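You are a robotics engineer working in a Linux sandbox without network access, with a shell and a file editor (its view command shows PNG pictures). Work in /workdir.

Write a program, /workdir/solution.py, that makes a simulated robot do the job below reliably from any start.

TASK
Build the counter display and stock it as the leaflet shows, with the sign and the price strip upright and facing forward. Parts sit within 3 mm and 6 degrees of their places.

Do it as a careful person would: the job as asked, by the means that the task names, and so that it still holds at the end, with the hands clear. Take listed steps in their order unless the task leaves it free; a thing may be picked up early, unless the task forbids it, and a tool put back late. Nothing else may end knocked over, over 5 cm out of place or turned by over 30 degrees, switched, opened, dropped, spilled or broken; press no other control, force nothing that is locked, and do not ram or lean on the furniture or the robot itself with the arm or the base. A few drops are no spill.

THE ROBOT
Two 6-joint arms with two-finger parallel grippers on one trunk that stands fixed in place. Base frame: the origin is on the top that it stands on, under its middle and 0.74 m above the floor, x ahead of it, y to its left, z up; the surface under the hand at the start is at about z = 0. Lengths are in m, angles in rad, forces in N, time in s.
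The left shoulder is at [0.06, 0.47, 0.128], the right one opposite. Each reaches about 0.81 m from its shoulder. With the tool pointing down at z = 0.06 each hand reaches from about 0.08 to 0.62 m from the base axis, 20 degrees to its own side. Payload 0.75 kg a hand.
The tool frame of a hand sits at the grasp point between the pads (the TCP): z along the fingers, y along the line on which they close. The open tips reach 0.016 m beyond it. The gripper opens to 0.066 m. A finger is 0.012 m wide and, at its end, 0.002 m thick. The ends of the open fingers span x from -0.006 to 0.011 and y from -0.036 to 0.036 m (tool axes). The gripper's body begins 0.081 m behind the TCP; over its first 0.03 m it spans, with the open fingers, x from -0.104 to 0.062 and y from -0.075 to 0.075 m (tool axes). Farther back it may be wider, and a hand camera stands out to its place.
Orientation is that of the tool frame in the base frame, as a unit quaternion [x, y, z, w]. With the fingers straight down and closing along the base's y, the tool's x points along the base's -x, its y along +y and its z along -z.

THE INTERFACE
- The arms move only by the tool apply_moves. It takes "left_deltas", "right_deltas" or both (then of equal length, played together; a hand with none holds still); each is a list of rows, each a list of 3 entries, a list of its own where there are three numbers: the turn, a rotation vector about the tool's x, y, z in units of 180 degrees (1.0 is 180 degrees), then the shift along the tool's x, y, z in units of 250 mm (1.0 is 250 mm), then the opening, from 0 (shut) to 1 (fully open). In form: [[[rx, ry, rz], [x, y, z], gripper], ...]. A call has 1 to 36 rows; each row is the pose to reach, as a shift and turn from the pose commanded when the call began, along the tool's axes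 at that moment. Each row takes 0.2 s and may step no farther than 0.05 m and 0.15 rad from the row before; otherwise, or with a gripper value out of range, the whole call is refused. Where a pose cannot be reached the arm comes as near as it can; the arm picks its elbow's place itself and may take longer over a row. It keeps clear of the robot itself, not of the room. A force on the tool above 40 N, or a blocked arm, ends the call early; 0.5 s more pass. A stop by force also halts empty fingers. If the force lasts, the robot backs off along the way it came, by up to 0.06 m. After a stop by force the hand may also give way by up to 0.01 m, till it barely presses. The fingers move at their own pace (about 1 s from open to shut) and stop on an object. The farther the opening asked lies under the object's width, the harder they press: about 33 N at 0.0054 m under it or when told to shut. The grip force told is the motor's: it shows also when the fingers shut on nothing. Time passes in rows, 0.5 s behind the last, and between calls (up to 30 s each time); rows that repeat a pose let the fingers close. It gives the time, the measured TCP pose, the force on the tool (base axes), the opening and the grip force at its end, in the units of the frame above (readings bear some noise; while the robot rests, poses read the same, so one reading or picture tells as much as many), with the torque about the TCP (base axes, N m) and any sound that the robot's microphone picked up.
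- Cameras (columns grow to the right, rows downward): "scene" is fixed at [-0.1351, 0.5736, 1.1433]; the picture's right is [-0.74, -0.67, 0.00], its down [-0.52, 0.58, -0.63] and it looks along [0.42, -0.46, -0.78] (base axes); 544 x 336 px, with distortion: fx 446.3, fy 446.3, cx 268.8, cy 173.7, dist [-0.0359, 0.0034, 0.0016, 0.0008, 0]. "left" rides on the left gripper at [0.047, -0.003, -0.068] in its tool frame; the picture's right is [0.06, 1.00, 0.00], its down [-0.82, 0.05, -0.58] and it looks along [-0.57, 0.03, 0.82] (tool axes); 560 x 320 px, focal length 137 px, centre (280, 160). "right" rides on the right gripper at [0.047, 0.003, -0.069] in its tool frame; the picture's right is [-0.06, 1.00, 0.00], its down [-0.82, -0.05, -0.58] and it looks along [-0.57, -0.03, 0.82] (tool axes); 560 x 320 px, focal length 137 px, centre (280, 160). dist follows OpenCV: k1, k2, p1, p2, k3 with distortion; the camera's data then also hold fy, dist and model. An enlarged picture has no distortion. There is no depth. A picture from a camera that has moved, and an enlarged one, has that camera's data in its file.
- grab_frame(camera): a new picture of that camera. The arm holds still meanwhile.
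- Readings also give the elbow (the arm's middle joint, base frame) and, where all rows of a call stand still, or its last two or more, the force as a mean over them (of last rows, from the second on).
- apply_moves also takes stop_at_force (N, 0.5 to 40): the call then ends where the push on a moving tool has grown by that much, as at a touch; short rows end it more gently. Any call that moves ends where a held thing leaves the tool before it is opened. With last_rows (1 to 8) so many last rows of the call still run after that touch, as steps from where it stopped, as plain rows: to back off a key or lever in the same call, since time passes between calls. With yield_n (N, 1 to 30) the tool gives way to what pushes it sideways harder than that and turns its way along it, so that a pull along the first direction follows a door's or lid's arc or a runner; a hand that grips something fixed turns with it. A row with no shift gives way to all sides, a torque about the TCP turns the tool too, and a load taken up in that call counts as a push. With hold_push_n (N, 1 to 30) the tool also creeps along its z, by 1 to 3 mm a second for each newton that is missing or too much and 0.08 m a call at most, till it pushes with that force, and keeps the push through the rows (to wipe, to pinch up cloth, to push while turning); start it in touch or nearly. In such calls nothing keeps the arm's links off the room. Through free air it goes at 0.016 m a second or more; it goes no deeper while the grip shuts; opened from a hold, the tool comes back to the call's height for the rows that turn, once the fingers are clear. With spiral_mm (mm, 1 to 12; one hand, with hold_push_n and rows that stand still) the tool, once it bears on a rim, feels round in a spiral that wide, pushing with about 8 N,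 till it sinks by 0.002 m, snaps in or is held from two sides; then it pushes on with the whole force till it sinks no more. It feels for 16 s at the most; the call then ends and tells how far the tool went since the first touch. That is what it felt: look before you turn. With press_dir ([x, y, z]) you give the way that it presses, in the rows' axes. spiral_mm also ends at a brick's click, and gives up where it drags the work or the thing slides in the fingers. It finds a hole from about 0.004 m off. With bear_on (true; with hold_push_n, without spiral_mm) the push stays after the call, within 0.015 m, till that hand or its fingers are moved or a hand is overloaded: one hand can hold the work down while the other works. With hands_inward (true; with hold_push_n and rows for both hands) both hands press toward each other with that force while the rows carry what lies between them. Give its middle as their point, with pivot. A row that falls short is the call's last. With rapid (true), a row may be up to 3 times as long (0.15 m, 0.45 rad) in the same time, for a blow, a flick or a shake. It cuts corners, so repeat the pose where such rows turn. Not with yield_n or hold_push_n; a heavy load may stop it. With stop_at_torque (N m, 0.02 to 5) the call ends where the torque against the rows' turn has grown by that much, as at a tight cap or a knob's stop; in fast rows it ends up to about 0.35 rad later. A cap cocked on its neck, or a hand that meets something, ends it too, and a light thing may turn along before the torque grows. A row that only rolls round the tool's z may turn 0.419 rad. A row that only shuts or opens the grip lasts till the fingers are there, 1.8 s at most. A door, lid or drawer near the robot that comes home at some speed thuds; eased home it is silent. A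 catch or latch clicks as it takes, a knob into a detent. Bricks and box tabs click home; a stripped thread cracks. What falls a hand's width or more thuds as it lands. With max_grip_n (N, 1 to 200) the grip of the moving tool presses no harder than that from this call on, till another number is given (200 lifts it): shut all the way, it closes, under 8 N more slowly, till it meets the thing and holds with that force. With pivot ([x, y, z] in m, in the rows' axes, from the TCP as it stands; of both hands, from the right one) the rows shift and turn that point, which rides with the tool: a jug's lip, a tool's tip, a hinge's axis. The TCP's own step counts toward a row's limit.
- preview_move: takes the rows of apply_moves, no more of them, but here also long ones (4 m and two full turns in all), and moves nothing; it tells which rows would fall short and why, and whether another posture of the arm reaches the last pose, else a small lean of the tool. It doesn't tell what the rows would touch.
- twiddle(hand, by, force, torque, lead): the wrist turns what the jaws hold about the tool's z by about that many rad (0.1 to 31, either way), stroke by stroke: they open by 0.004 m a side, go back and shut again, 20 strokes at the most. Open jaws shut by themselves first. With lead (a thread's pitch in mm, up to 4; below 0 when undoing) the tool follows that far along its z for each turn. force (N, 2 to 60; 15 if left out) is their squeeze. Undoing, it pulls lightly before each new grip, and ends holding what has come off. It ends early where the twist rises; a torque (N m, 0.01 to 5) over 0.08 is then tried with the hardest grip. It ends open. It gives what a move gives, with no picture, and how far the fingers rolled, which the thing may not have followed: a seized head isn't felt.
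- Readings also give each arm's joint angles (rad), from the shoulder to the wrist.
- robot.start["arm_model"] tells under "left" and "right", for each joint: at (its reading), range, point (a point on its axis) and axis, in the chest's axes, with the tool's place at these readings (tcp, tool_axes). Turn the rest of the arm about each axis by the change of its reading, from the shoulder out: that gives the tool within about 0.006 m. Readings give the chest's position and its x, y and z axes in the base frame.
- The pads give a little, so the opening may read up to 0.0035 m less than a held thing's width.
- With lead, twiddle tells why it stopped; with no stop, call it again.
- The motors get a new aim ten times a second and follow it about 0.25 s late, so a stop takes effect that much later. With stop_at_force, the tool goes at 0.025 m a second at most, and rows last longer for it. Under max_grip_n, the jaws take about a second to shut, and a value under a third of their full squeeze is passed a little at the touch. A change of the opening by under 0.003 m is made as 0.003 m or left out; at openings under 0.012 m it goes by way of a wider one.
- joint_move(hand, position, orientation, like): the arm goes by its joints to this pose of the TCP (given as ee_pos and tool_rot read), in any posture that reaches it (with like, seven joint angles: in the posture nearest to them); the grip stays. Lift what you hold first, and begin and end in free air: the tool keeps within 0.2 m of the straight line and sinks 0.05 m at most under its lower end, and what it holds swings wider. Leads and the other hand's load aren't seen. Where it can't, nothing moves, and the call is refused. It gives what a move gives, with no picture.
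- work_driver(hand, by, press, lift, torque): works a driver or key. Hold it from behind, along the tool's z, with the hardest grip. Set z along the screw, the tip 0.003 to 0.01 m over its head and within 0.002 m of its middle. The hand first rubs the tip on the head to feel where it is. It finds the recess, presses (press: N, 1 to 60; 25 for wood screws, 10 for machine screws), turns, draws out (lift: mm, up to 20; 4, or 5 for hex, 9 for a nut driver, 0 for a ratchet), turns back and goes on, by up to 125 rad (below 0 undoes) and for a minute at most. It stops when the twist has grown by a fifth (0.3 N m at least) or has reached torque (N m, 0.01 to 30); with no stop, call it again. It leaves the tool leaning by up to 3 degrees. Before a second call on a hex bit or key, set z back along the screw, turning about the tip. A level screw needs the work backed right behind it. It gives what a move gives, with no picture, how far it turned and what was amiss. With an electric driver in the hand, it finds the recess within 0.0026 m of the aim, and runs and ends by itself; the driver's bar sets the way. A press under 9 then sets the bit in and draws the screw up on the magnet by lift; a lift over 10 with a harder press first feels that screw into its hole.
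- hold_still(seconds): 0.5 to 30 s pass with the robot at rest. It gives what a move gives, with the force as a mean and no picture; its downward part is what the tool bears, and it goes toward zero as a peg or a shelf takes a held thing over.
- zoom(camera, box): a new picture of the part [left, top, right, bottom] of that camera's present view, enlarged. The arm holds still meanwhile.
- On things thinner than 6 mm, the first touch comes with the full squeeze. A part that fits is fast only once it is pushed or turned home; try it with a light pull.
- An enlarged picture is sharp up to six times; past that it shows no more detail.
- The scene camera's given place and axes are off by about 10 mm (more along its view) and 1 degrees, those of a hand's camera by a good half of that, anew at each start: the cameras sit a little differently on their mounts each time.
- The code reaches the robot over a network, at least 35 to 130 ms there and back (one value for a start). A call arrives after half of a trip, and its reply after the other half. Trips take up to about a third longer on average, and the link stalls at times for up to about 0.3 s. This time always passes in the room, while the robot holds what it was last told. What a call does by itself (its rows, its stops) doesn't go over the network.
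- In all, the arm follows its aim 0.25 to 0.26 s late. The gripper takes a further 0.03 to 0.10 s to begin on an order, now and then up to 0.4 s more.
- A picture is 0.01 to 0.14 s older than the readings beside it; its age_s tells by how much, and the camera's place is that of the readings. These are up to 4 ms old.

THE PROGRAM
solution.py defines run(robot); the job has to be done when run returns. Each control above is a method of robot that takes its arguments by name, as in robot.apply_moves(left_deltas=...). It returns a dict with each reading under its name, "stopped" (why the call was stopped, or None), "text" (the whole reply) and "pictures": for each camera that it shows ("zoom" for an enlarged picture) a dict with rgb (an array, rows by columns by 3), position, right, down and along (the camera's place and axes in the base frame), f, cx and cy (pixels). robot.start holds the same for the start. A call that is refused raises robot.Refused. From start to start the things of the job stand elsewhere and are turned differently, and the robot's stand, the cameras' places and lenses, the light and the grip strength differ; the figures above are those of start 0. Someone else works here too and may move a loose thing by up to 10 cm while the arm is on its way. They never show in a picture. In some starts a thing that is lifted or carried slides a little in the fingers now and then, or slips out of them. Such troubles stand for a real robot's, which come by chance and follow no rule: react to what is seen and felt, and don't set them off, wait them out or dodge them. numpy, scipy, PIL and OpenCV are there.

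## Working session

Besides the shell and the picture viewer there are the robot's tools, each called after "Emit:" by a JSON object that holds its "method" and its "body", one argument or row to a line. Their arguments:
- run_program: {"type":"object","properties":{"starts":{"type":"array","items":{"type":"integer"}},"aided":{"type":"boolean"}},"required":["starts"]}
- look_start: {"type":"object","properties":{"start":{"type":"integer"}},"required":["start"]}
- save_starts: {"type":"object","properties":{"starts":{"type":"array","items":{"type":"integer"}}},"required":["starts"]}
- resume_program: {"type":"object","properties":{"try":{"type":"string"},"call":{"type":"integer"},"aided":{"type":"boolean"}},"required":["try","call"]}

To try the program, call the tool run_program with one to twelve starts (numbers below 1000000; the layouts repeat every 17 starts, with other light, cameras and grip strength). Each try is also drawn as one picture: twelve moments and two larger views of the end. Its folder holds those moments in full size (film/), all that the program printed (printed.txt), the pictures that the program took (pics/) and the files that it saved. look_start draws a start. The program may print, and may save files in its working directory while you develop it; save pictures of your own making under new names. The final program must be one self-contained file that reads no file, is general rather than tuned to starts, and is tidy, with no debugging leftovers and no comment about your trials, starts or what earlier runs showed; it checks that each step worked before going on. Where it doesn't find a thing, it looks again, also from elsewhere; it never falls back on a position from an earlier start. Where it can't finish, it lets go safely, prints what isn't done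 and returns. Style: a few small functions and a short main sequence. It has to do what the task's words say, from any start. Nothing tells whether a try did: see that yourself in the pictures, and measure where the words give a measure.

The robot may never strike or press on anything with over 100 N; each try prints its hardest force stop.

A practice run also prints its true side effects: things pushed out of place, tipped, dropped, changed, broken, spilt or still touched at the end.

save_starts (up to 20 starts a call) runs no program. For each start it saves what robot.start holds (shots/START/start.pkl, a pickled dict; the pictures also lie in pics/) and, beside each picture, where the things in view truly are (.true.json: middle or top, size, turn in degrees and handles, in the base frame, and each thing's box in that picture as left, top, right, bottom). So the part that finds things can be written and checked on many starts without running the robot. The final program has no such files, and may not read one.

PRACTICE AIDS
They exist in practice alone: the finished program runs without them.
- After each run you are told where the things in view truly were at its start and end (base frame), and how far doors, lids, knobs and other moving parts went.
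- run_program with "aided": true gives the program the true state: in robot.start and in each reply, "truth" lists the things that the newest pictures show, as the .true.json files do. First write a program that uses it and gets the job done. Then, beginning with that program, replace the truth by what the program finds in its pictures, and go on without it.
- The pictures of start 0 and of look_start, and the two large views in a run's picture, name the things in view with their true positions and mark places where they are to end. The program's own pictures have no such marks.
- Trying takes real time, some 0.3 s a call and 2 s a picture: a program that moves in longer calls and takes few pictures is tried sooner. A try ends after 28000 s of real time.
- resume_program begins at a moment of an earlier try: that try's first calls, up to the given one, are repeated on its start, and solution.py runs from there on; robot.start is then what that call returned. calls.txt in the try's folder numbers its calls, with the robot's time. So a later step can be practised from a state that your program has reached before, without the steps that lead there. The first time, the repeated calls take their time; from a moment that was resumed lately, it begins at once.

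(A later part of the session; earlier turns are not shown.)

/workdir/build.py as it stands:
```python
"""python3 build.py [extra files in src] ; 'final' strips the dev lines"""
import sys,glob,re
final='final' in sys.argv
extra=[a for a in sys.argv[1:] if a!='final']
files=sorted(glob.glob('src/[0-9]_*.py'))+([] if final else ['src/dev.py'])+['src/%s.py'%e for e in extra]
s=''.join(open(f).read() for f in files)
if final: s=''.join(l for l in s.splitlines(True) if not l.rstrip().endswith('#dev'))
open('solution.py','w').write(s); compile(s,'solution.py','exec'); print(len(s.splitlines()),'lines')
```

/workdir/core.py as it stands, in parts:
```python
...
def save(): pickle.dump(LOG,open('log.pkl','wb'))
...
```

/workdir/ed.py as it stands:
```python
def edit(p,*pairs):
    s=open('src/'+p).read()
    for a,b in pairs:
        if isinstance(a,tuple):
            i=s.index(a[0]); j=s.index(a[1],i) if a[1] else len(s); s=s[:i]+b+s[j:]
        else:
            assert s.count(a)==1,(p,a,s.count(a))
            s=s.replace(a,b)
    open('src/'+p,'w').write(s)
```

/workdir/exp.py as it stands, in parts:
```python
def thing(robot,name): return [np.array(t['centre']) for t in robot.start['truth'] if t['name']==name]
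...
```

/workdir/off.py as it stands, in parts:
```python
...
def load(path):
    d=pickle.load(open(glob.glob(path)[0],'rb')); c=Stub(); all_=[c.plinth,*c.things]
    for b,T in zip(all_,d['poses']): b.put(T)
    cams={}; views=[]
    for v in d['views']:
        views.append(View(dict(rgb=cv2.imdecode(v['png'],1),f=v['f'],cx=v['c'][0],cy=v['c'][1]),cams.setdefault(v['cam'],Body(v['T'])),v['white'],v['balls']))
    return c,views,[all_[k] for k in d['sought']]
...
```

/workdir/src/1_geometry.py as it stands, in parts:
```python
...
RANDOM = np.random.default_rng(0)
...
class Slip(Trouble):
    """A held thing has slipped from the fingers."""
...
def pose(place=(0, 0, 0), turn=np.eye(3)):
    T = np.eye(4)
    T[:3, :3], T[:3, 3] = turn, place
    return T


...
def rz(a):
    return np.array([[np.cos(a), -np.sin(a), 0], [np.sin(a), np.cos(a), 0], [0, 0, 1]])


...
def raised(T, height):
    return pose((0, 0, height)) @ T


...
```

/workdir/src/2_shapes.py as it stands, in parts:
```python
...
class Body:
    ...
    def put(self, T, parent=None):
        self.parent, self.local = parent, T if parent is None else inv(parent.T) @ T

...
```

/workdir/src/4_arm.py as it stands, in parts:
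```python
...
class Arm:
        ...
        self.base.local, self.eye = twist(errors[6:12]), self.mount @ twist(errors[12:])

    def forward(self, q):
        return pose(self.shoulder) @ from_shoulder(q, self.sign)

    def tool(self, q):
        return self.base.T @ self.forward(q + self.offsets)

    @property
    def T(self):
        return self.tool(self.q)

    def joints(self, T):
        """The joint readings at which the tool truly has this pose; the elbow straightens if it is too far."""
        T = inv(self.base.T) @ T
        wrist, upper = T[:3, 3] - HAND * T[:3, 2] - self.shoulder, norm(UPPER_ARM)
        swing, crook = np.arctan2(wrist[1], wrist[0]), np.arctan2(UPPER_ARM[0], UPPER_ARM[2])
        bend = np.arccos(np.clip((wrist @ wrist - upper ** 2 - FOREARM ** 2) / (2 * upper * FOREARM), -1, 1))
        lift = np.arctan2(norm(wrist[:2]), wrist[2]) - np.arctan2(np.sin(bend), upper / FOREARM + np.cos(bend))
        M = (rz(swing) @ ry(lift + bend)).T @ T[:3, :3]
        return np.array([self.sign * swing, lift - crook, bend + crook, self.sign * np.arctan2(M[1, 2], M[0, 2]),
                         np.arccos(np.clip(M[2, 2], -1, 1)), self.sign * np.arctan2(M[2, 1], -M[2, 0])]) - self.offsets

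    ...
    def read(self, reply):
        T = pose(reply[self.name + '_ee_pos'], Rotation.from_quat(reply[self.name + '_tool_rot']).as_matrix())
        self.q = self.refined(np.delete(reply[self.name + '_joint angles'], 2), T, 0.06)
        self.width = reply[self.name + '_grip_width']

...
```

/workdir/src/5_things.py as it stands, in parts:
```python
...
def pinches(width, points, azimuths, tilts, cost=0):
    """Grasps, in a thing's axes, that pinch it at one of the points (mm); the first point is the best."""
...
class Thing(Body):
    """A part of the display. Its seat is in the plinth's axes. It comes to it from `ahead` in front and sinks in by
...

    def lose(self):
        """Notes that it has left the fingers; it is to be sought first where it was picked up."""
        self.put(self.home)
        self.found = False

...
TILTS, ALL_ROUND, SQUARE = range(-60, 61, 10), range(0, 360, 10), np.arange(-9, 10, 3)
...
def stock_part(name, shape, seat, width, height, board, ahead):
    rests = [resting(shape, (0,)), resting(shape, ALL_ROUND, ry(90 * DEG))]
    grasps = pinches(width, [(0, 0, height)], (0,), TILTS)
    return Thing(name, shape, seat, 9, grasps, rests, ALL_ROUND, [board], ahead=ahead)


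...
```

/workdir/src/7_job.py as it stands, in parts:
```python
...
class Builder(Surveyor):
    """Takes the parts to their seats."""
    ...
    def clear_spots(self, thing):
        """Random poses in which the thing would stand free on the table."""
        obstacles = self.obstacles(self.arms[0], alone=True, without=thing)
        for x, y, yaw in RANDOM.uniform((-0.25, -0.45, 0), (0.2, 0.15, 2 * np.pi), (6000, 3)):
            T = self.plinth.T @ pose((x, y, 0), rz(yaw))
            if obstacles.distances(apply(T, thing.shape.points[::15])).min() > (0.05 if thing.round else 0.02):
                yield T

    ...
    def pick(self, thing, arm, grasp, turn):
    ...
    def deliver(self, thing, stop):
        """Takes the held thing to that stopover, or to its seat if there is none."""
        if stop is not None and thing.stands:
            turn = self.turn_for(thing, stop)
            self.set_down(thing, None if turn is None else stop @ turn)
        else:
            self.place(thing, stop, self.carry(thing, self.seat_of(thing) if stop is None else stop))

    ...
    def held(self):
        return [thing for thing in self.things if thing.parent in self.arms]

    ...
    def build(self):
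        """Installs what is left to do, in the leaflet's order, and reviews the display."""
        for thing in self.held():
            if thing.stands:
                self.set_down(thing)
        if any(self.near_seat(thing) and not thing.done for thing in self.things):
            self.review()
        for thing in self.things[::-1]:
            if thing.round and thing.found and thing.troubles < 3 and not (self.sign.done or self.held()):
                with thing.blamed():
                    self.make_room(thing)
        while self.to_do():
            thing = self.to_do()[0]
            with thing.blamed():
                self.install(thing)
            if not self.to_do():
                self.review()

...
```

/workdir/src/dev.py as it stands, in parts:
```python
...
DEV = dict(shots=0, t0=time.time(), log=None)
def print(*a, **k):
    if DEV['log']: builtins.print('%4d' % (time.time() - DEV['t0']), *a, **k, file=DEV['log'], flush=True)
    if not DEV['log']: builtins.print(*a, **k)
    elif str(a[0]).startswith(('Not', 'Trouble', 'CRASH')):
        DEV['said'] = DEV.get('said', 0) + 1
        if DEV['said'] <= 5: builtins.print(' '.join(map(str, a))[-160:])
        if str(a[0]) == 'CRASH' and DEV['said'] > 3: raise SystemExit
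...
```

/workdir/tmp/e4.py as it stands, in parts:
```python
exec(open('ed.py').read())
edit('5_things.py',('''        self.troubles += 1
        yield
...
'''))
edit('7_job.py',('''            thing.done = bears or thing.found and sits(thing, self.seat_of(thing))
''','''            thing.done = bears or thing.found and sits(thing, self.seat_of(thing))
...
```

```bash
cd /workdir && grep -n "truth display plinth" runs/026_start*/log.txt | cut -c1-120 | awk -F: '{k=$1 $3; gsub(/^[^ ]* +[0-9]+ +/,"",k); if (!(($1 substr($3,6)) in s)) print; s[$1 substr($3,6)]=1}'; sed -n 1,60p runs/026_start1/log.txt | grep -E "plinth|cal" | cut -c1-120; grep -vE "apply_moves|zoom|joint_move" runs/026_start1/calls.txt | head -20
```

```text
runs/026_start1/log.txt:135: 401    truth display plinth [0.385, -0.057, 0.01] -88.0 0 [0.0, 0.02]
runs/026_start1/log.txt:222: 584    truth display plinth [0.384, -0.059, 0.01] -88.0 0 [0.0, 0.02]
runs/026_start11/log.txt:207: 573    truth display plinth [0.316, 0.08, 0.01] -90.0 0 [0.0, 0.02]
runs/026_start14/log.txt:140: 301    truth display plinth [0.366, 0.03, 0.01] -90.0 0 [0.0, 0.02]
runs/026_start16/log.txt:391:1016    truth display plinth [0.316, 0.08, 0.01] -90.0 0 [0.0, 0.02]
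runs/026_start2/log.txt:598:1495    truth display plinth [0.316, 0.027, 0.01] -89.0 0 [0.0, 0.02]
runs/026_start3/log.txt:337: 972    truth display plinth [0.266, 0.08, 0.01] -90.0 0 [0.0, 0.02]
runs/026_start5/log.txt:326:1033    truth display plinth [0.316, 0.03, 0.01] -90.0 0 [0.0, 0.02]
runs/026_start6/log.txt:152: 471    truth display plinth [0.316, -0.02, 0.01] -90.0 0 [0.0, 0.02]
runs/026_start7/log.txt:528:1862    truth display plinth [0.366, 0.03, 0.01] -90.0 0 [0.0, 0.02]
runs/026_start8/log.txt:143: 387    truth display plinth [0.316, 0.08, 0.01] -90.0 0 [0.0, 0.02]
runs/026_start8/log.txt:340: 911    truth display plinth [0.317, 0.08, 0.01] -90.0 0 [0.0, 0.02]
   1 plinth 0.45
   2 cal left 1.0 [15.2 -8.4 2.7 | -0.3 -1.1 -1.7]
  11 cal left 0.77 [-2.2 -16.8 -0.8 | -0.4 -0.0 0.0]
  16 cal left 0.33 [-25.5 -14.9 -20.3 | -4.8 2.6 4.1]
  16 cal left 0.9 [-4.4 6.6 2.4 | -0.9 1.5 0.6]
  23 cal left 0.91 [0.7 -1.2 -0.5 | -0.1 0.4 0.1]
  30 cal left 1.0 [-0.0 0.8 0.7 | -0.1 -0.2 -0.1]
  41 cal left 1.0 [-1.1 1.1 1.3 | 0.3 0.2 0.1]
  46 cal left 1.0 [0.1 -0.4 -0.2 | -0.1 0.2 0.1]
  51 cal left 0.82 [-0.1 0.2 -0.2 | -0.1 -0.0 0.2]
  54 cal left 0.99 [0.3 -0.1 -0.1 | -0.0 -0.0 -0.0]
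  55 cal right 0.5 [-0.6 1.2 -0.7 | 0.0 -0.1 -0.1]
  55 cal right 0.5 [-99.4 27.3 25.5 | 0.1 4.3 -4.2]
  55 cal right 0.08 [-170.8 260.8 268.5 | 2.1 27.8 -27.5]
  55 cal right 0.08 [-127.2 230.0 219.6 | 1.6 24.1 -24.6]
  68 cal right 0.05 [-8.6 17.6 6.5 | 1.6 3.2 -4.7]
  68 cal right 0.1 [18.1 24.4 3.3 | 2.1 2.3 -5.0]
  68 cal right 0.06 [-13.5 71.6 -25.1 | -2.5 1.2 -2.9]
  68 cal right 0.01 [-18.0 122.5 -25.5 | -0.8 -1.9 -0.4]
  70 cal right 0.07 [5.0 -2.5 -5.0 | -1.2 0.0 -3.5]
  70 cal right 0.5 [22.5 -9.0 15.1 | -3.7 1.8 -2.4]
  70 cal right 0.04 [4.7 48.9 -14.7 | -3.2 2.1 -2.6]
  71 cal right 0.16 [6.8 78.7 -6.6 | 0.4 2.0 -4.8]
  75 cal right 0.02 [0.3 -2.9 -1.7 | -2.3 1.1 -3.1]
  75 cal right 0.56 [-5.8 -30.0 7.4 | -4.0 7.5 1.0]
  75 cal right 0.31 [45.6 -52.2 -48.9 | -6.5 -1.5 1.6]
  75 cal right 0.37 [40.3 1.3 -78.5 | -6.0 4.6 1.1]
  79 cal right 0.91 [6.8 -15.4 19.4 | -1.9 2.5 -7.7]
  89 cal right 0.3 [10.0 -13.3 -36.3 | -4.8 -3.6 1.6]
  89 cal right 0.85 [-1.1 4.0 -1.2 | -0.6 -2.7 -1.1]
  94 cal right 0.96 [4.8 -0.3 0.6 | 0.6 -0.9 -0.1]
  99 cal right 0.93 [-4.1 -1.3 -0.4 | -0.6 0.4 0.2]
 112 cal right 0.95 [0.9 0.1 0.7 | 0.1 -0.2 -0.2]
 120 cal right 0.83 [1.0 -0.1 0.6 | 0.1 -0.3 -0.2]
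 124 cal right 0.84 [0.4 0.4 1.2 | 0.1 -0.0 0.1]
 127 cal right 0.99 [0.6 1.3 1.1 | 0.2 -0.1 -0.0]
 134 cal right 0.82 [1.2 -0.9 0.2 | -0.1 -0.0 -0.0]
1 0.3 s grab_frame
2 0.6 s grab_frame
9 13.7 s grab_frame
12 20.7 s grab_frame
15 28.6 s grab_frame
33 68.3 s grab_frame
38 81.8 s grab_frame
41 84.6 s grab_frame
44 89.4 s grab_frame
47 94.9 s grab_frame
51 107.9 s grab_frame
54 112.9 s grab_frame
57 118.6 s grab_frame
77 165.7 s grab_frame
80 171.5 s grab_frame
83 179.9 s grab_frame
86 186.5 s grab_frame
89 190.8 s grab_frame
92 197.6 s grab_frame
95 200.7 s grab_frame
```

```bash
cd /workdir && python3 - <<'E'
import pickle,glob,numpy as np
np.set_printoptions(precision=4,suppress=True)
for f in sorted(glob.glob('runs/026_start1/0*.pkl'))[:16]:
    d=pickle.load(open(f,'rb')); T=d['poses'][0]; print(f[-16:],T[:3,3],np.degrees(np.arctan2(T[1,0],T[0,0])).round(1))
E
sed -n 91,122p runs/026_start1/log.txt | cut -c1-220; ls runs/026_start1/film
```

```text
t1/000survey.pkl [ 0.38 -0.06  0.  ] 3.0
art1/001pick.pkl [ 0.3807 -0.0602  0.0004] 3.1
art1/002pick.pkl [ 0.3807 -0.0602  0.0004] 3.1
art1/003pick.pkl [ 0.3807 -0.0602  0.0004] 3.1
tart1/004fit.pkl [ 0.3807 -0.0602  0.0004] 3.1
tart1/005fit.pkl [ 0.3807 -0.0602  0.0004] 3.1
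art1/006pick.pkl [ 0.3807 -0.0602  0.0004] 3.1
art1/007pick.pkl [ 0.3807 -0.0602  0.0004] 3.1
art1/008pick.pkl [ 0.3807 -0.0602  0.0004] 3.1
t1/009survey.pkl [ 0.3807 -0.0602  0.0004] 3.1
tart1/010fit.pkl [ 0.3988 -0.0457  0.0001] 4.8
art1/011pick.pkl [ 0.3988 -0.0457  0.0001] 4.8
art1/012pick.pkl [ 0.3988 -0.0457  0.0001] 4.8
art1/013pick.pkl [ 0.3988 -0.0457  0.0001] 4.8
tart1/014fit.pkl [ 0.3988 -0.0457  0.0001] 4.8
tart1/015fit.pkl [ 0.3988 -0.0457  0.0001] 4.8
 287 == purple jar right 0.18 direct 0.18 tilt -20 [ 0.  0. 25.] None
 296 == teal jar right 1.36 direct 4.38 tilt -20 [ 0.  0. 25.] [0.153 0.003 0.001]
 320 pick look 0.98 [0.8 -0.6 0.4 | -0.0 -0.0 0.0]
 320       #001pick
 322 pick look 0.98 [-0.2 -0.2 0.2 | -0.0 -0.0 -0.0]
 322       #002pick
 323 pick look 0.98 [-0.0 0.1 -0.1 | -0.0 0.0 -0.0]
 323       #003pick
 325 grip 0.035 [-0.2 -2.7 -0.3 | 0.3 -0.1 0.2]
 327   held 0 [0.7 -0.4 -0.2 | 0.2 0.1 0.0] teal jar 0.83 
 327       #004fit
 344   held 0 [-0.3 -0.0 0.2 | -0.1 0.4 0.0] teal jar 0.74 
 344       #005fit
 348 set down [-1.6 0.0 -1.2 | 0.0 0.4 0.2]
 356 == orange jar left 1.55 direct 1.55 tilt 40 [ 0.  0. 25.] None
 357 == red jar left 0.16 direct 0.16 tilt -20 [ 0.  0. 25.] None
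 358 == spray right 0.41 direct 0.41 tilt -30 [ 0.  0. 28.] None
 359 == spray right 0.33 direct 0.33 tilt -30 [ 0.  0. 28.] None
 359 == spray right 0.33 direct 0.33 tilt -30 [ 0.  0. 28.] None
 361 == spray right 1.32 direct inf tilt -30 [ 0.  0. 28.] [ 0.145 -0.168  0.001]
 383 pick look 0.94 [1.2 -0.6 -0.4 | -0.0 -0.0 -0.0]
 383       #006pick
 385 pick look 0.94 [-0.0 -0.1 -0.3 | -0.0 -0.0 0.0]
 385       #007pick
 387 pick look 0.61 [0.4 0.4 -0.2 | -0.0 0.0 -0.0]
 387       #008pick
 389 grip 0.0289 [0.1 -0.5 -1.1 | 0.1 0.0 -0.2]
 389 EXP tip spray
 394 ! [] [ 0.926  0.643  1.557 -1.852  0.696 -0.894] [ 0.938  0.846  1.577 -2.238  1.078 -0.479]
 394 Trouble: the right arm was stopped: stopped in row 13 (right hand): the force on the tool passed its limit at 45 N (the readings are from after the stop); the commanded pose is now the measured one
 401    truth stepped side [0.351, 0.211, 0.076] 0.0 0 [0.005, 0.148]
 401    truth stepped side [0.421, 0.211, 0.076] 0.0 0 [0.005, 0.148]
00_0s.png
01_47s.png
02_103s.png
03_151s.png
04_259s.png
05_364s.png
06_568s.png
07_807s.png
08_1009s.png
09_1184s.png
10_1474s.png
11_1663s.png
```

```bash
cd /workdir && ls runs/026_start1/pics | grep png | sed -n 20,60p | tr '\n' ' '; sed -n 108,160p runs/026_start1/calls.txt | cut -c1-100 | tr '\n' ';'; python3 - <<'E'
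from PIL import Image
ims=[Image.open('runs/026_start1/film/'+f) for f in ('03_151s.png','04_259s.png','05_364s.png','06_568s.png')]
print(ims[0].size)
w,h=ims[0].size
m=Image.new('RGB',(2*w,2*h))
for i,im in enumerate(ims): m.paste(im,((i%2)*w,(i//2)*h))
m.save('tmp/m.png')
E
```

```text
069_right.png 073_right.png 079_zoom.png 084_zoom.png 087_zoom.png 091_zoom.png 095_zoom.png 098_right.png 102_right.png 106_right.png 109_right.png 113_right.png 116_right.png 120_right.png 126_left.png 129_left.png 133_left.png 136_left.png 144_zoom.png 146_zoom.png 149_zoom.png 153_zoom.png 158_zoom.png 169_zoom.png 171_zoom.png 173_zoom.png 184_scene.png 192_left.png 195_left.png 198_left.png 201_left.png 207_zoom.png 218_zoom.png 220_zoom.png 222_zoom.png 225_zoom.png 229_zoom.png 233_zoom.png 234_zoom.png 235_zoom.png 236_zoom.png 108 230.1 s joint_move;109 230.2 s grab_frame;110 258.9 s apply_moves;111 259.7 s joint_move;112 267.6 s apply_moves;113 268.7 s apply_moves;114 269.5 s joint_move;115 270.5 s apply_moves;116 270.5 s zoom;117 272.0 s apply_moves;118 272.1 s zoom;119 273.3 s apply_moves;120 273.4 s zoom;121 274.4 s apply_moves;122 275.6 s apply_moves;123 277.6 s apply_moves;124 277.6 s zoom;125 285.7 s apply_moves;126 291.0 s apply_moves;127 291.8 s joint_move;128 291.9 s zoom;129 293.9 s apply_moves;130 295.5 s apply_moves;131 296.5 s apply_moves;132 298.9 s apply_moves;133 317.2 s apply_moves;134 325.0 s apply_moves;135 325.9 s apply_moves;136 326.7 s joint_move;137 327.5 s apply_moves;138 327.7 s zoom;139 329.2 s apply_moves;140 329.2 s zoom;141 330.5 s apply_moves;142 330.6 s zoom;143 332.1 s apply_moves;144 333.1 s apply_moves;145 334.2 s apply_moves;146 335.6 s apply_moves;147 338.7 s apply_moves;148 340.3 s hold_still;149 341.1 s apply_moves;150 341.9 s apply_moves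;151 344.2 s apply_moves;152 344.3 s grab_frame;153 345.1 s joint_move;154 353.2 s apply_moves;155 354.6 s apply_moves;156 355.3 s joint_move;157 363.9 s apply_moves;158 364.7 s joint_move;159 364.7 s grab_frame;160 368.4 s apply_moves;(640, 400)
```

View /workdir/tmp/m.png

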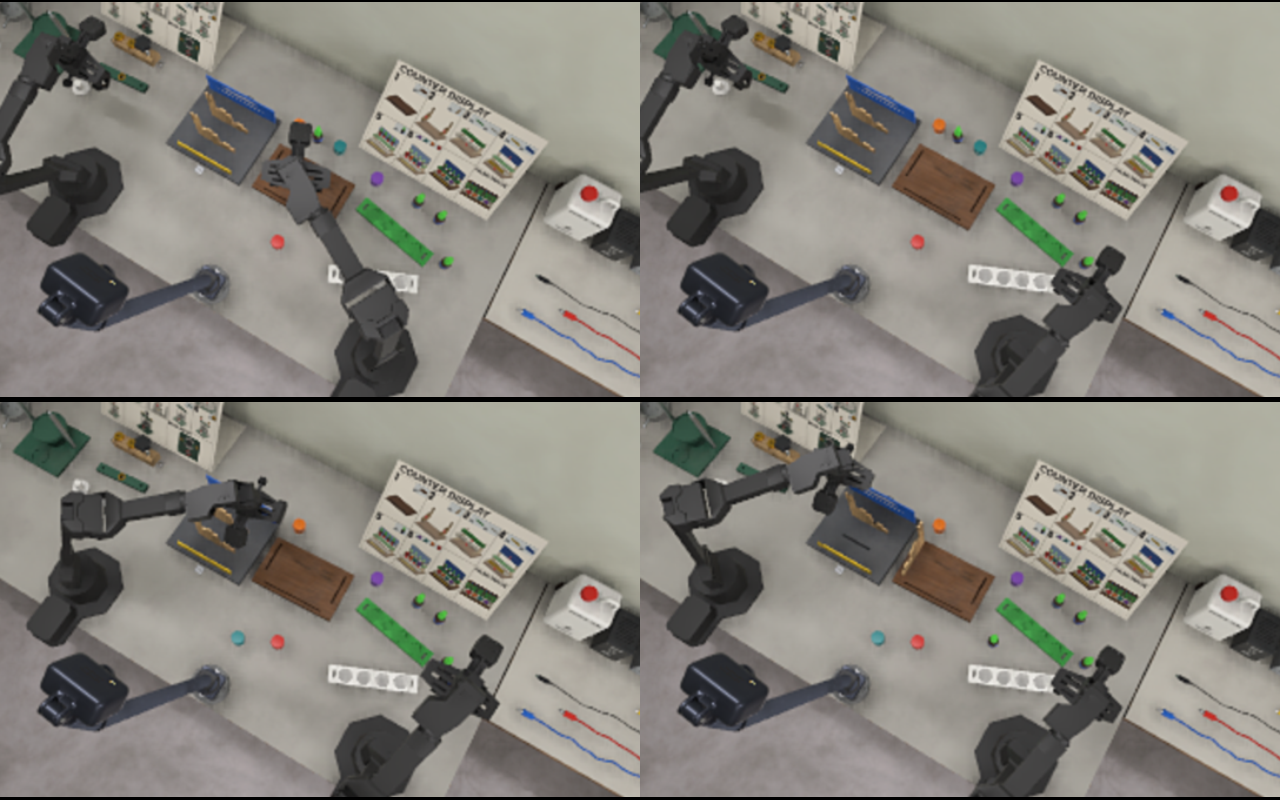

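```bash
cd /workdir && grep -hoE "Trouble: .*" runs/02[0-5]*/log.txt | sed -E 's/row [0-9]+/row N/; s/[0-9]+ N/X N/' | cut -c1-110 | sort | uniq -c | sort -rn | head -30; for f in runs/02[4-6]*/log.txt; do grep -H -m3 -E "not where it was" $f | cut -c1-100; done
```

```text
    206 Trouble: string indices must be integers, not 'numpy.bool'
      8 Trouble: the right arm was stopped: out of reach
      7 Trouble: the right side does not go in
      6 Trouble: neither arm can take the teal jar to its place
      6 Trouble: neither arm can take the spray to its place
      6 Trouble: neither arm can take the left side to its place
      5 Trouble: neither arm can take the white board to its place
      5 Trouble: neither arm can take the right side to its place
      4 Trouble: the left arm was stopped: out of reach
      3 Trouble: the right side or the display is not where it should be
      3 Trouble: the purple jar is not where it was
      2 Trouble: the white board is not where it was
      2 Trouble: the right arm was stopped: stopped in row N (right hand): the held thing left the tool; the commanded
      2 Trouble: the green board is not where it was
      1 Trouble: there is no clear way for the right arm
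      1 Trouble: the spray is not where it was
      1 Trouble: the spray does not go in
      1 Trouble: the right side did not stay where it was put
      1 Trouble: the right side can not be put in as it is held
      1 Trouble: the right hand does not get down to the right side
      1 Trouble: the right arm was stopped: stopped in row N (right hand): the arm was blocked; the commanded pose is 
      1 Trouble: the right arm finds no place to look from
      1 Trouble: the red jar is not where it was
      1 Trouble: the orange jar or the display is not where it should be
      1 Trouble: the orange jar is not where it was
      1 Trouble: the left side does not go in
      1 Trouble: the left arm was stopped: stopped in row N (left hand): the held thing left the tool; the commanded p
      1 Trouble: the left arm finds no place to look from
runs/025_start101/log.txt: 559 Trouble: the white board is not where it was
runs/025_start101/log.txt:1005 Trouble: the spray is not where it was
runs/025_start102/log.txt:1656 Trouble: the purple jar is not where it was
runs/026_start2/log.txt: 499 Trouble: the green board is not where it was
runs/026_start2/log.txt:2118 Trouble: the spray is not where it was
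runs/026_start5/log.txt:1567 Trouble: the red jar is not where it was
runs/026_start6/log.txt:1529 Trouble: the red jar is not where it was
```

```bash
cd /workdir && cat src/1_geometry.py src/3_vision.py
```

```text
"""Builds and stocks the counter display with two arms.

The arms first calibrate themselves on the plinth and survey the table. Each part is then picked up, carried and
worked into its seat, with both hand cameras telling where it is. After any trouble the table is surveyed anew.
"""
import contextlib
import functools
import itertools
from collections import namedtuple

import cv2
import numpy as np
from numpy.linalg import inv, norm
from scipy.optimize import least_squares
from scipy.spatial import ConvexHull
from scipy.spatial.distance import cdist
from scipy.spatial.transform import Rotation

MM, DEG = 1e-3, np.pi / 180
RANDOM = np.random.default_rng(0)


class Trouble(Exception):
    """A step did not work."""


class Slip(Trouble):
    """A held thing has slipped from the fingers."""


# ---------------------------------------------------------------- poses (4 x 4 matrices)

def pose(place=(0, 0, 0), turn=np.eye(3)):
    T = np.eye(4)
    T[:3, :3], T[:3, 3] = turn, place
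    return T


def apply(T, points):
    return np.asarray(points, float) @ T[:3, :3].T + T[:3, 3]


def twist(x):
    return pose(x[:3], cv2.Rodrigues(np.array(x[3:], float))[0])


def untwist(T):
    return np.r_[T[:3, 3], Rotation.from_matrix(T[:3, :3]).as_rotvec()]


def rx(a):
    return np.array([[1, 0, 0], [0, np.cos(a), -np.sin(a)], [0, np.sin(a), np.cos(a)]])


def ry(a):
    return np.array([[np.cos(a), 0, np.sin(a)], [0, 1, 0], [-np.sin(a), 0, np.cos(a)]])


def rz(a):
    return np.array([[np.cos(a), -np.sin(a), 0], [np.sin(a), np.cos(a), 0], [0, 0, 1]])


def lean(azimuth, tilt, roll=0):
    """Tool axes whose fingers point `tilt` degrees off straight down, toward `azimuth`."""
    return rz(azimuth * DEG) @ ry(np.pi - tilt * DEG) @ rz(roll * DEG)


def raised(T, height):
    return pose((0, 0, height)) @ T


def spread(shift, turn):
    """Standard deviations of a pose, from mm and degrees."""
    return np.r_[np.ones(3) * shift * MM, np.ones(3) * turn * DEG]


# ---------------------------------------------------------------- seeing

# hue (degrees) and its spread, least and most chroma, in white-balanced log colour
COLOURS = {'brown': (-39, 11, 0.2, 0.62), 'wood': (-60, 11, 0.18, 0.75), 'blue': (133, 18, 0.3, 9),
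           'yellow': (-82, 11, 0.42, 9), 'green': (-141, 9, 0.4, 9), 'lime': (-131, 8, 0.45, 9),
           'orange': (-50, 11, 0.58, 9), 'red': (-3, 15, 0.5, 9), 'teal': (177, 15, 0.35, 9),
           'purple': (62, 18, 0.35, 9), 'bottle': (-17, 18, 0.07, 0.45)}
FRAME = np.array([560, 320])


def soft(x):
    return 0.5 + 0.5 * np.tanh(x)


def log_colour(rgb):
    r, g, b = np.moveaxis(np.log(cv2.GaussianBlur(rgb.astype(np.float32), (0, 0), 0.6) + 4), -1, 0)
    return np.stack([r - g, b - g, (r + g + b) / 3], -1)


def table_colour(rgb):
    pixels = log_colour(rgb).reshape(-1, 3)
    grey = pixels[(norm(pixels[:, :2], axis=1) < 0.25) & (pixels[:, 2] > 4.3)]
    return np.median(grey[grey[:, 2] > np.percentile(grey[:, 2], 30)], 0)


def colour_map(image, colour):
    """How much each pixel of a white-balanced log colour image looks like that colour, from 0 to 1. 'pale' is what
    is whiter than the table round it; 'light' gives the log brightness instead."""
    a, b, light = np.moveaxis(image, -1, 0)
    chroma = np.hypot(a, b)
    grey = soft((0.13 - chroma) / 0.04)
    if colour == 'light':
        return light
    if colour == 'white':
        return grey * np.clip((light + 0.9) / 0.6, 0, 1) * (0.5 + 0.5 * soft(light / 0.12))
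    if colour == 'pale':
        grey *= soft((light + 0.5) / 0.1)
        around = cv2.blur(grey * light, (61, 61)) / (cv2.blur(grey, (61, 61)) + 1e-3)
        return grey * soft((light - around - 0.12) / 0.05)
    hue, width, least, most = COLOURS[colour]
    off = (np.arctan2(b, a) / DEG - hue + 180) % 360 - 180
    like = soft((chroma / least - 1) * 4) * soft((1 - chroma / most) * 8) / (1 + (off / width) ** 4)
    return like * (soft((-0.6 - light) / 0.2) if colour == 'bottle' else soft((light + 2.3) / 0.3))


def sample(image, uv):
    u, v = np.moveaxis((uv - 0.5).astype(np.float32), -1, 0)
    return cv2.remap(image, u, v, cv2.INTER_LINEAR, borderMode=cv2.BORDER_REPLICATE)


def cast(bodies, camera, rays):
    """Where rays first meet the bodies: the depth, the colour, and whether that is a top face."""
    depth, colours, top = np.full(len(rays), np.inf), np.full(len(rays), '', object), np.zeros(len(rays), bool)
    for body in bodies:
        A = inv(body.T) @ camera
        eye, ways = A[:3, 3], rays @ A[:3, :3].T
        wide = norm(np.cross(body.shape.centre - eye, ways), axis=1) / norm(ways, axis=1)
        near = np.flatnonzero(wide < body.shape.radius)
        for planes, colour, hollow in body.shape.parts if len(near) else ():
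            rate = ways[near] @ planes[:, :3].T + 1e-12
            t = -(planes[:, :3] @ eye + planes[:, 3]) / rate
            entries = np.where(rate < 0, t, 0)
            entry = entries.max(1)
            hit = (entry > 0) & (entry < np.where(rate < 0, np.inf, t).min(1)) & (entry < depth[near])
            depth[near[hit]], colours[near[hit]] = entry[hit], colour
            top[near[hit]] = (planes[entries[hit].argmax(1), 2] > 0.9) & (not hollow)
    return depth, colours, top


def hidden(eye, points, balls):
    """Which points lie behind one of the balls (x, y, z, radius)."""
    length = norm(points - eye, axis=1, keepdims=True)
    to = balls[:, :3] - eye
    along = (points - eye) / length @ to.T
    return (((to ** 2).sum(1) - along ** 2 < (balls[:, 3] + 1.5 * MM) ** 2) & (along > 0) & (along < length)).any(1)


class View:
    """A picture, its camera (a body) and the balls that stand for the robot's parts in it."""

    def __init__(self, picture, camera, white, balls):
        self.rgb, self.camera, self.white, self.balls = picture['rgb'], camera, white, balls
        self.f, self.centre = picture['f'], np.array([picture['cx'], picture['cy']])
        self.maps = {}

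    def likeness(self, colour):
        if colour not in self.maps:
            self.maps[colour] = colour_map(log_colour(self.rgb) - self.white, colour).astype(np.float32)
        return self.maps[colour]

    def clear(self):
        """For each pixel, whether the robot is out of the way."""
        pixels = np.moveaxis(np.mgrid[2:FRAME[1]:4, 2:FRAME[0]:4][::-1], 0, -1)
        ends = apply(self.camera.T, np.insert((pixels - self.centre) / self.f, 2, 1, -1))
        free = ~hidden(self.camera.T[:3, 3], ends.reshape(-1, 3), self.balls)
        return cv2.resize(free.reshape(ends.shape[:2]) * 1.0, FRAME).astype(np.float32)

    def project(self, points):
        """Pixels, depths and whether they are in the picture."""
        seen = apply(inv(self.camera.T), points)
        uv = self.centre + self.f * seen[..., :2] / np.maximum(seen[..., 2:], 1e-3)
        return uv, seen[..., 2], (seen[..., 2] > 0.02) & (uv > 3).all(-1) & (uv < FRAME - 3).all(-1)

    def shows(self, points, bodies):
        """Which of the points neither the robot nor the bodies hide."""
        _, depth, shown = self.project(points)
        nearest = cast(bodies, self.camera.T, apply(inv(self.camera.T), points) / depth[:, None])[0]
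        return shown & (nearest > depth - 3 * MM) & ~hidden(self.camera.T[:3, 3], points, self.balls)

    def outline(self, body, bodies):
        """The body's edge points that should show, with their normals and what lies to either side."""
        points = apply(body.T, body.shape.points)
        uv, depth, shown = self.project(points)
        along = self.project(points + 1e-4 * body.shape.tangents @ body.T[:3, :3].T)[0] - uv
        shown &= norm(along, axis=1) > 0.25e-4 * self.f / np.maximum(depth, 1e-3)
        index = np.flatnonzero(shown)
        index = index[~hidden(self.camera.T[:3, 3], points[index], self.balls)]
        uv, depth, along = uv[index], depth[index], along[index]
        normal = along[:, ::-1] * [-1, 1] / norm(along, axis=1, keepdims=True)
        beside = np.vstack([uv + step * normal for step in (-0.05, 0.05, -2, 2)])
        rays = np.c_[(beside - self.centre) / self.f, np.ones(len(beside))]
        far, colour, top = (x.reshape(4, -1) for x in cast(bodies, self.camera.T, rays))
        keep = (np.abs(np.minimum(far[0], far[1]) - depth) < 0.7 * MM) & ((colour[0] != colour[1]) | (top[0] != top[1]))
        keep &= (colour[:2] == colour[2:]).all(0) & (top[:2] == top[2:]).all(0) & (colour[:2] != None).all(0)
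        return index[keep], uv[keep], normal[keep], colour[:2, keep], top[0, keep]

    def edges(self, body, bodies, reach):
        """Seeks each expected edge point within reach (m): which were sought, which found, their pixels and normals."""
        index, uv, normal, colour, top = self.outline(body, bodies)
        if not len(index):
            return index, index, uv, normal
        reach = np.clip(reach * self.f / np.median(self.project(apply(body.T, body.shape.points[index]))[1]), 1.5, 60)
        steps = np.arange(-reach - 3, reach + 3.01, 0.5)
        grid = uv[:, None] + steps[:, None] * normal[:, None]
        rgb = self.rgb.astype(np.float32)
        profile = sum(sample(rgb, grid + k * normal[:, None, ::-1] * [1, -1]) for k in (-1, 0, 1)) / 3
        slope = norm(profile[:, 3:-1] + profile[:, 4:] - profile[:, 1:-3] - profile[:, :-4], axis=-1)[:, 2:-2] / 2
        side = sample(self.likeness('light'), grid) * ((colour[0] == colour[1]) * np.where(top, 3, -3))[:, None]
        for name in set(colour.ravel()) - {''}:
            side += sample(self.likeness(name), grid) * (1.0 * (colour[0] == name) - (colour[1] == name))[:, None]
        change = np.minimum(side[:, :-10] - side[:, 10:], 1)
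        before, here, after, steps = slope[:, :-2], slope[:, 1:-1], slope[:, 2:], steps[5:-5]
        score = ((here >= before) & (here > after) & (here > 4) & (change > 0.2)) * change * np.sqrt(here)
        score *= np.exp(-(steps / reach) ** 2)
        rows = np.flatnonzero(score.max(1) > 0)
        best = rows, score[rows].argmax(1)
        offset = steps[best[1]] + 0.25 * (before - after)[best] / (before - 2 * here + after)[best]
        return index, index[rows], uv[rows] + offset[:, None] * normal[rows], normal[rows]


def share_found(shape, expected, found):
    """The share of the expected edge points that was found, among those that fix the worst-fixed axis."""
    overall = (len(found) + 4) / (len(expected) + 8)
    telling = 1 - shape.tangents ** 2
    return ((telling[found].sum(0) + 10 * overall) / (telling[expected].sum(0) + 10)).min()


def edge_misses(view, body, found, pixels, normal, free):
    """How far the body's edge points lie off the edges found for them (pixels), their depths, and how the misses
    grow as each of the free bodies moves."""
    points = apply(body.T, body.shape.points[found])
    uv, depth, _ = view.project(points)
    pull = np.c_[normal * view.f, -((uv - view.centre) * normal).sum(1)] / depth[:, None] @ view.camera.T[:3, :3].T
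    J = np.zeros((len(points), 6 * len(free)))
    for owner, sign in ((view.camera, -1), (body, 1), (body.parent, 1)):
        if owner in free:
            own, first = sign * pull @ owner.T[:3, :3], 6 * list(free).index(owner)
            J[:, first:first + 6] = np.c_[own, np.cross(apply(inv(owner.T), points), own)]
    return ((uv - pixels) * normal).sum(1), depth, J


def fit(views, free, sought, bodies, reaches):
    """Moves the free bodies and cameras (each with its spread) till the edges of the sought bodies lie on those in
    the pictures, seeking them within each reach (mm) in turn. Gives the share of each sought body's edges that was
    found, and the covariance."""
    prior = np.diag(1 / np.concatenate(list(free.values())) ** 2)
    moved = np.zeros(len(prior))
    for reach in reaches:
        matches = [(view, body, *view.edges(body, bodies, reach * MM)) for view in views for body in sought]
        for _ in range(4):
            H, g, tally = prior.copy(), prior @ moved, {body: ([], []) for body in sought}
            for view, body, expected, found, pixels, normal in matches:
                miss, depth, J = edge_misses(view, body, found, pixels, normal, free)
                scale = np.maximum(0.6, reach * MM * view.f / depth / 3)
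                weight = 1 / (scale * (1 + (miss / scale) ** 2)) ** 2
                H, g = H + J.T @ (weight[:, None] * J), g + J.T @ (weight * miss)
                tally[body][0].extend(expected)
                tally[body][1].extend(found[np.abs(miss) < 1.3 * scale])
            step = -np.linalg.solve(H, g)
            moved += step
            for body, x in zip(free, step.reshape(-1, 6)):
                body.local = body.local @ twist(x)
    return {body: share_found(body.shape, *tally[body]) for body in sought}, inv(H)


CELL, BACKWARD = 4 * MM, cv2.INTER_LINEAR | cv2.WARP_INVERSE_MAP
TABLE = np.stack(np.meshgrid(np.arange(-0.06, 0.74, CELL), np.arange(-0.7, 0.62, CELL), 0, indexing='ij'), -1)[:, :, 0]


def evidence(views, colour, height):
    """How much the views, taken together, show that colour at that height over each cell of the table."""
    total, weight = 0, 0.3
    grid = np.array([[0, CELL, TABLE[0, 0, 0]], [CELL, 0, TABLE[0, 0, 1]], [0, 0, height], [0, 0, 1]])
    rows, columns = np.ogrid[:TABLE.shape[0], :TABLE.shape[1]]
    for view in views:
        lens = np.c_[np.diag([view.f, view.f, 0])[:, :2], [*view.centre - 0.5, 1]]
        H = lens @ (inv(view.camera.T) @ grid)[:3]
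        like, clear = (cv2.warpPerspective(image, H, TABLE.shape[1::-1], flags=BACKWARD)
                       for image in (view.likeness(colour.replace('white', 'pale')), view.clear))
        depth = (H[2, 0] * columns + H[2, 1] * rows + H[2, 2]).astype(np.float32)
        trust = clear * (depth > 0.02) * (0.3 / np.maximum(depth, 0.2))
        total, weight = total + trust * like, weight + trust
    return total / weight


def search(shape, rests, views):
    """Poses on the table at which the pictures show the shape's colours, the likeliest first, with their scores."""
    layer = functools.cache(lambda colour, level: evidence(views, colour, level * CELL))
    scores = np.zeros((len(rests), *TABLE.shape[:2]), np.float32)
    for score, rest in zip(scores, rests):
        for point, colour, weight in shape.probes:
            x, y, z = np.round(apply(rest, point) / CELL).astype(int)
            score += np.float32(weight) * np.roll(layer(colour, max(z, 0)), (-x, -y), (0, 1))
    best, found = scores.max(0) * 2 / sum(abs(weight) for _, _, weight in shape.probes), []
    for _ in range(8):
        cell = np.unravel_index(best.argmax(), best.shape)
        found.append((pose(TABLE[cell]) @ rests[scores[:, cell[0], cell[1]].argmax()], best[cell]))
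        best[norm(TABLE - TABLE[cell], axis=-1) < 0.018] = -1
    return found
```

```bash
cd /workdir && cp -r src old/src_8
cat > tmp/e1.py <<'E'
exec(open('ed.py').read())
edit('5_things.py',
 ("""    grasps = pinches(width, [(0, 0, height)], (0,), TILTS)
""", """    grasps = pinches(width, [(0, 0, height)], (0,), range(-90, 91, 10))
"""))
edit('7_job.py',
 ('''        """Random poses in which the thing would stand free on the table."""
        obstacles = self.obstacles(self.arms[0], alone=True, without=thing)
        for x, y, yaw in RANDOM.uniform((-0.25, -0.45, 0), (0.2, 0.15, 2 * np.pi), (6000, 3)):
            T = self.plinth.T @ pose((x, y, 0), rz(yaw))
''', '''        """Random poses in which the thing would stand free on the table, or lie there if it has toppled."""
        obstacles = self.obstacles(self.arms[0], alone=True, without=thing)
        rests = itertools.cycle([np.eye(4)] + thing.rests[-1][:1] * thing.toppled)
        for x, y, yaw in RANDOM.uniform((-0.25, -0.45, 0), (0.2, 0.15, 2 * np.pi), (6000, 3)):
            T = self.plinth.T @ pose((x, y, 0), rz(yaw)) @ next(rests)
'''),
 ("""            if thing.round and thing.found and thing.troubles < 3 and not (self.sign.done or self.held()):
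""", """            if thing.round and thing.found and thing.troubles < 3 and not (thing.done or self.sign.done or self.held()):
"""))
edit('5_things.py',
 ('''    def lose(self):
''', '''    @property
    def toppled(self):
        """Whether it lies on its side, or did so when the hand that holds it took it."""
        return self.round and bool((self.home if isinstance(self.parent, Arm) else self.T)[2, 2] < 0.5)

    def lose(self):
'''))
E
python3 - < tmp/e1.py; awk 'length>120 && !/#dev/ {print FILENAME": "FNR}' src/[0-9]*.py; grep -n "TILTS" src/*.py
```

```text
src/5_things.py:65:TILTS, ALL_ROUND, SQUARE = range(-60, 61, 10), range(0, 360, 10), np.arange(-9, 10, 3)
src/5_things.py:87:    return Thing(name, shape, seat, depth, pinches(4, points, (90, 270), TILTS), rests, **more)
```

```bash
cd /workdir && cat > tmp/e2.py <<'E'
exec(open('ed.py').read())
edit('5_things.py',
 ("TILTS, ALL_ROUND, SQUARE = range(-60, 61, 10), range(0, 360, 10), np.arange(-9, 10, 3)", "ALL_ROUND, SQUARE = range(0, 360, 10), np.arange(-9, 10, 3)"),
 ("""    return Thing(name, shape, seat, depth, pinches(4, points, (90, 270), TILTS), rests, **more)
""", """    return Thing(name, shape, seat, depth, pinches(4, points, (90, 270), range(-60, 61, 10)), rests, **more)
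"""))
E
python3 - < tmp/e2.py
cat > src/exp_lie.py <<'E'


_build0 = Builder.build
def exp_build(self):
    if not DEV.get('laid'):
        DEV['laid'] = True
        rng = np.random.default_rng(int(self.robot.start['left_ee_pos'][0] * 1e4))
        for k in (6 + rng.integers(4), 10 + rng.integers(4)):
            thing = self.things[k]
            for leg in range(2):
                lying = thing.rests[-1][0]
                spots = [T if T[2, 2] < 0.5 else T @ lying for T in itertools.islice(self.clear_spots(thing), 60)]
                for T in spots:
                    plan = self.plan(thing, thing.T, T)
                    if plan[0] < 2.6:
                        print('EXP lay', thing.name, leg, plan[0], T[:3, 3], T[:3, 2])
                        self.pick(thing, *plan[1:]); self.deliver(thing, T)
                        break
            thing.put(raised(pose(thing.T[:3, 3] * [1, 1, 0]), 0)); thing.found = False
        raise Slip('EXP laid')
    _build0(self)
Builder.build = exp_build
E
python3 build.py exp_lie
```

```text
1666 lines
```

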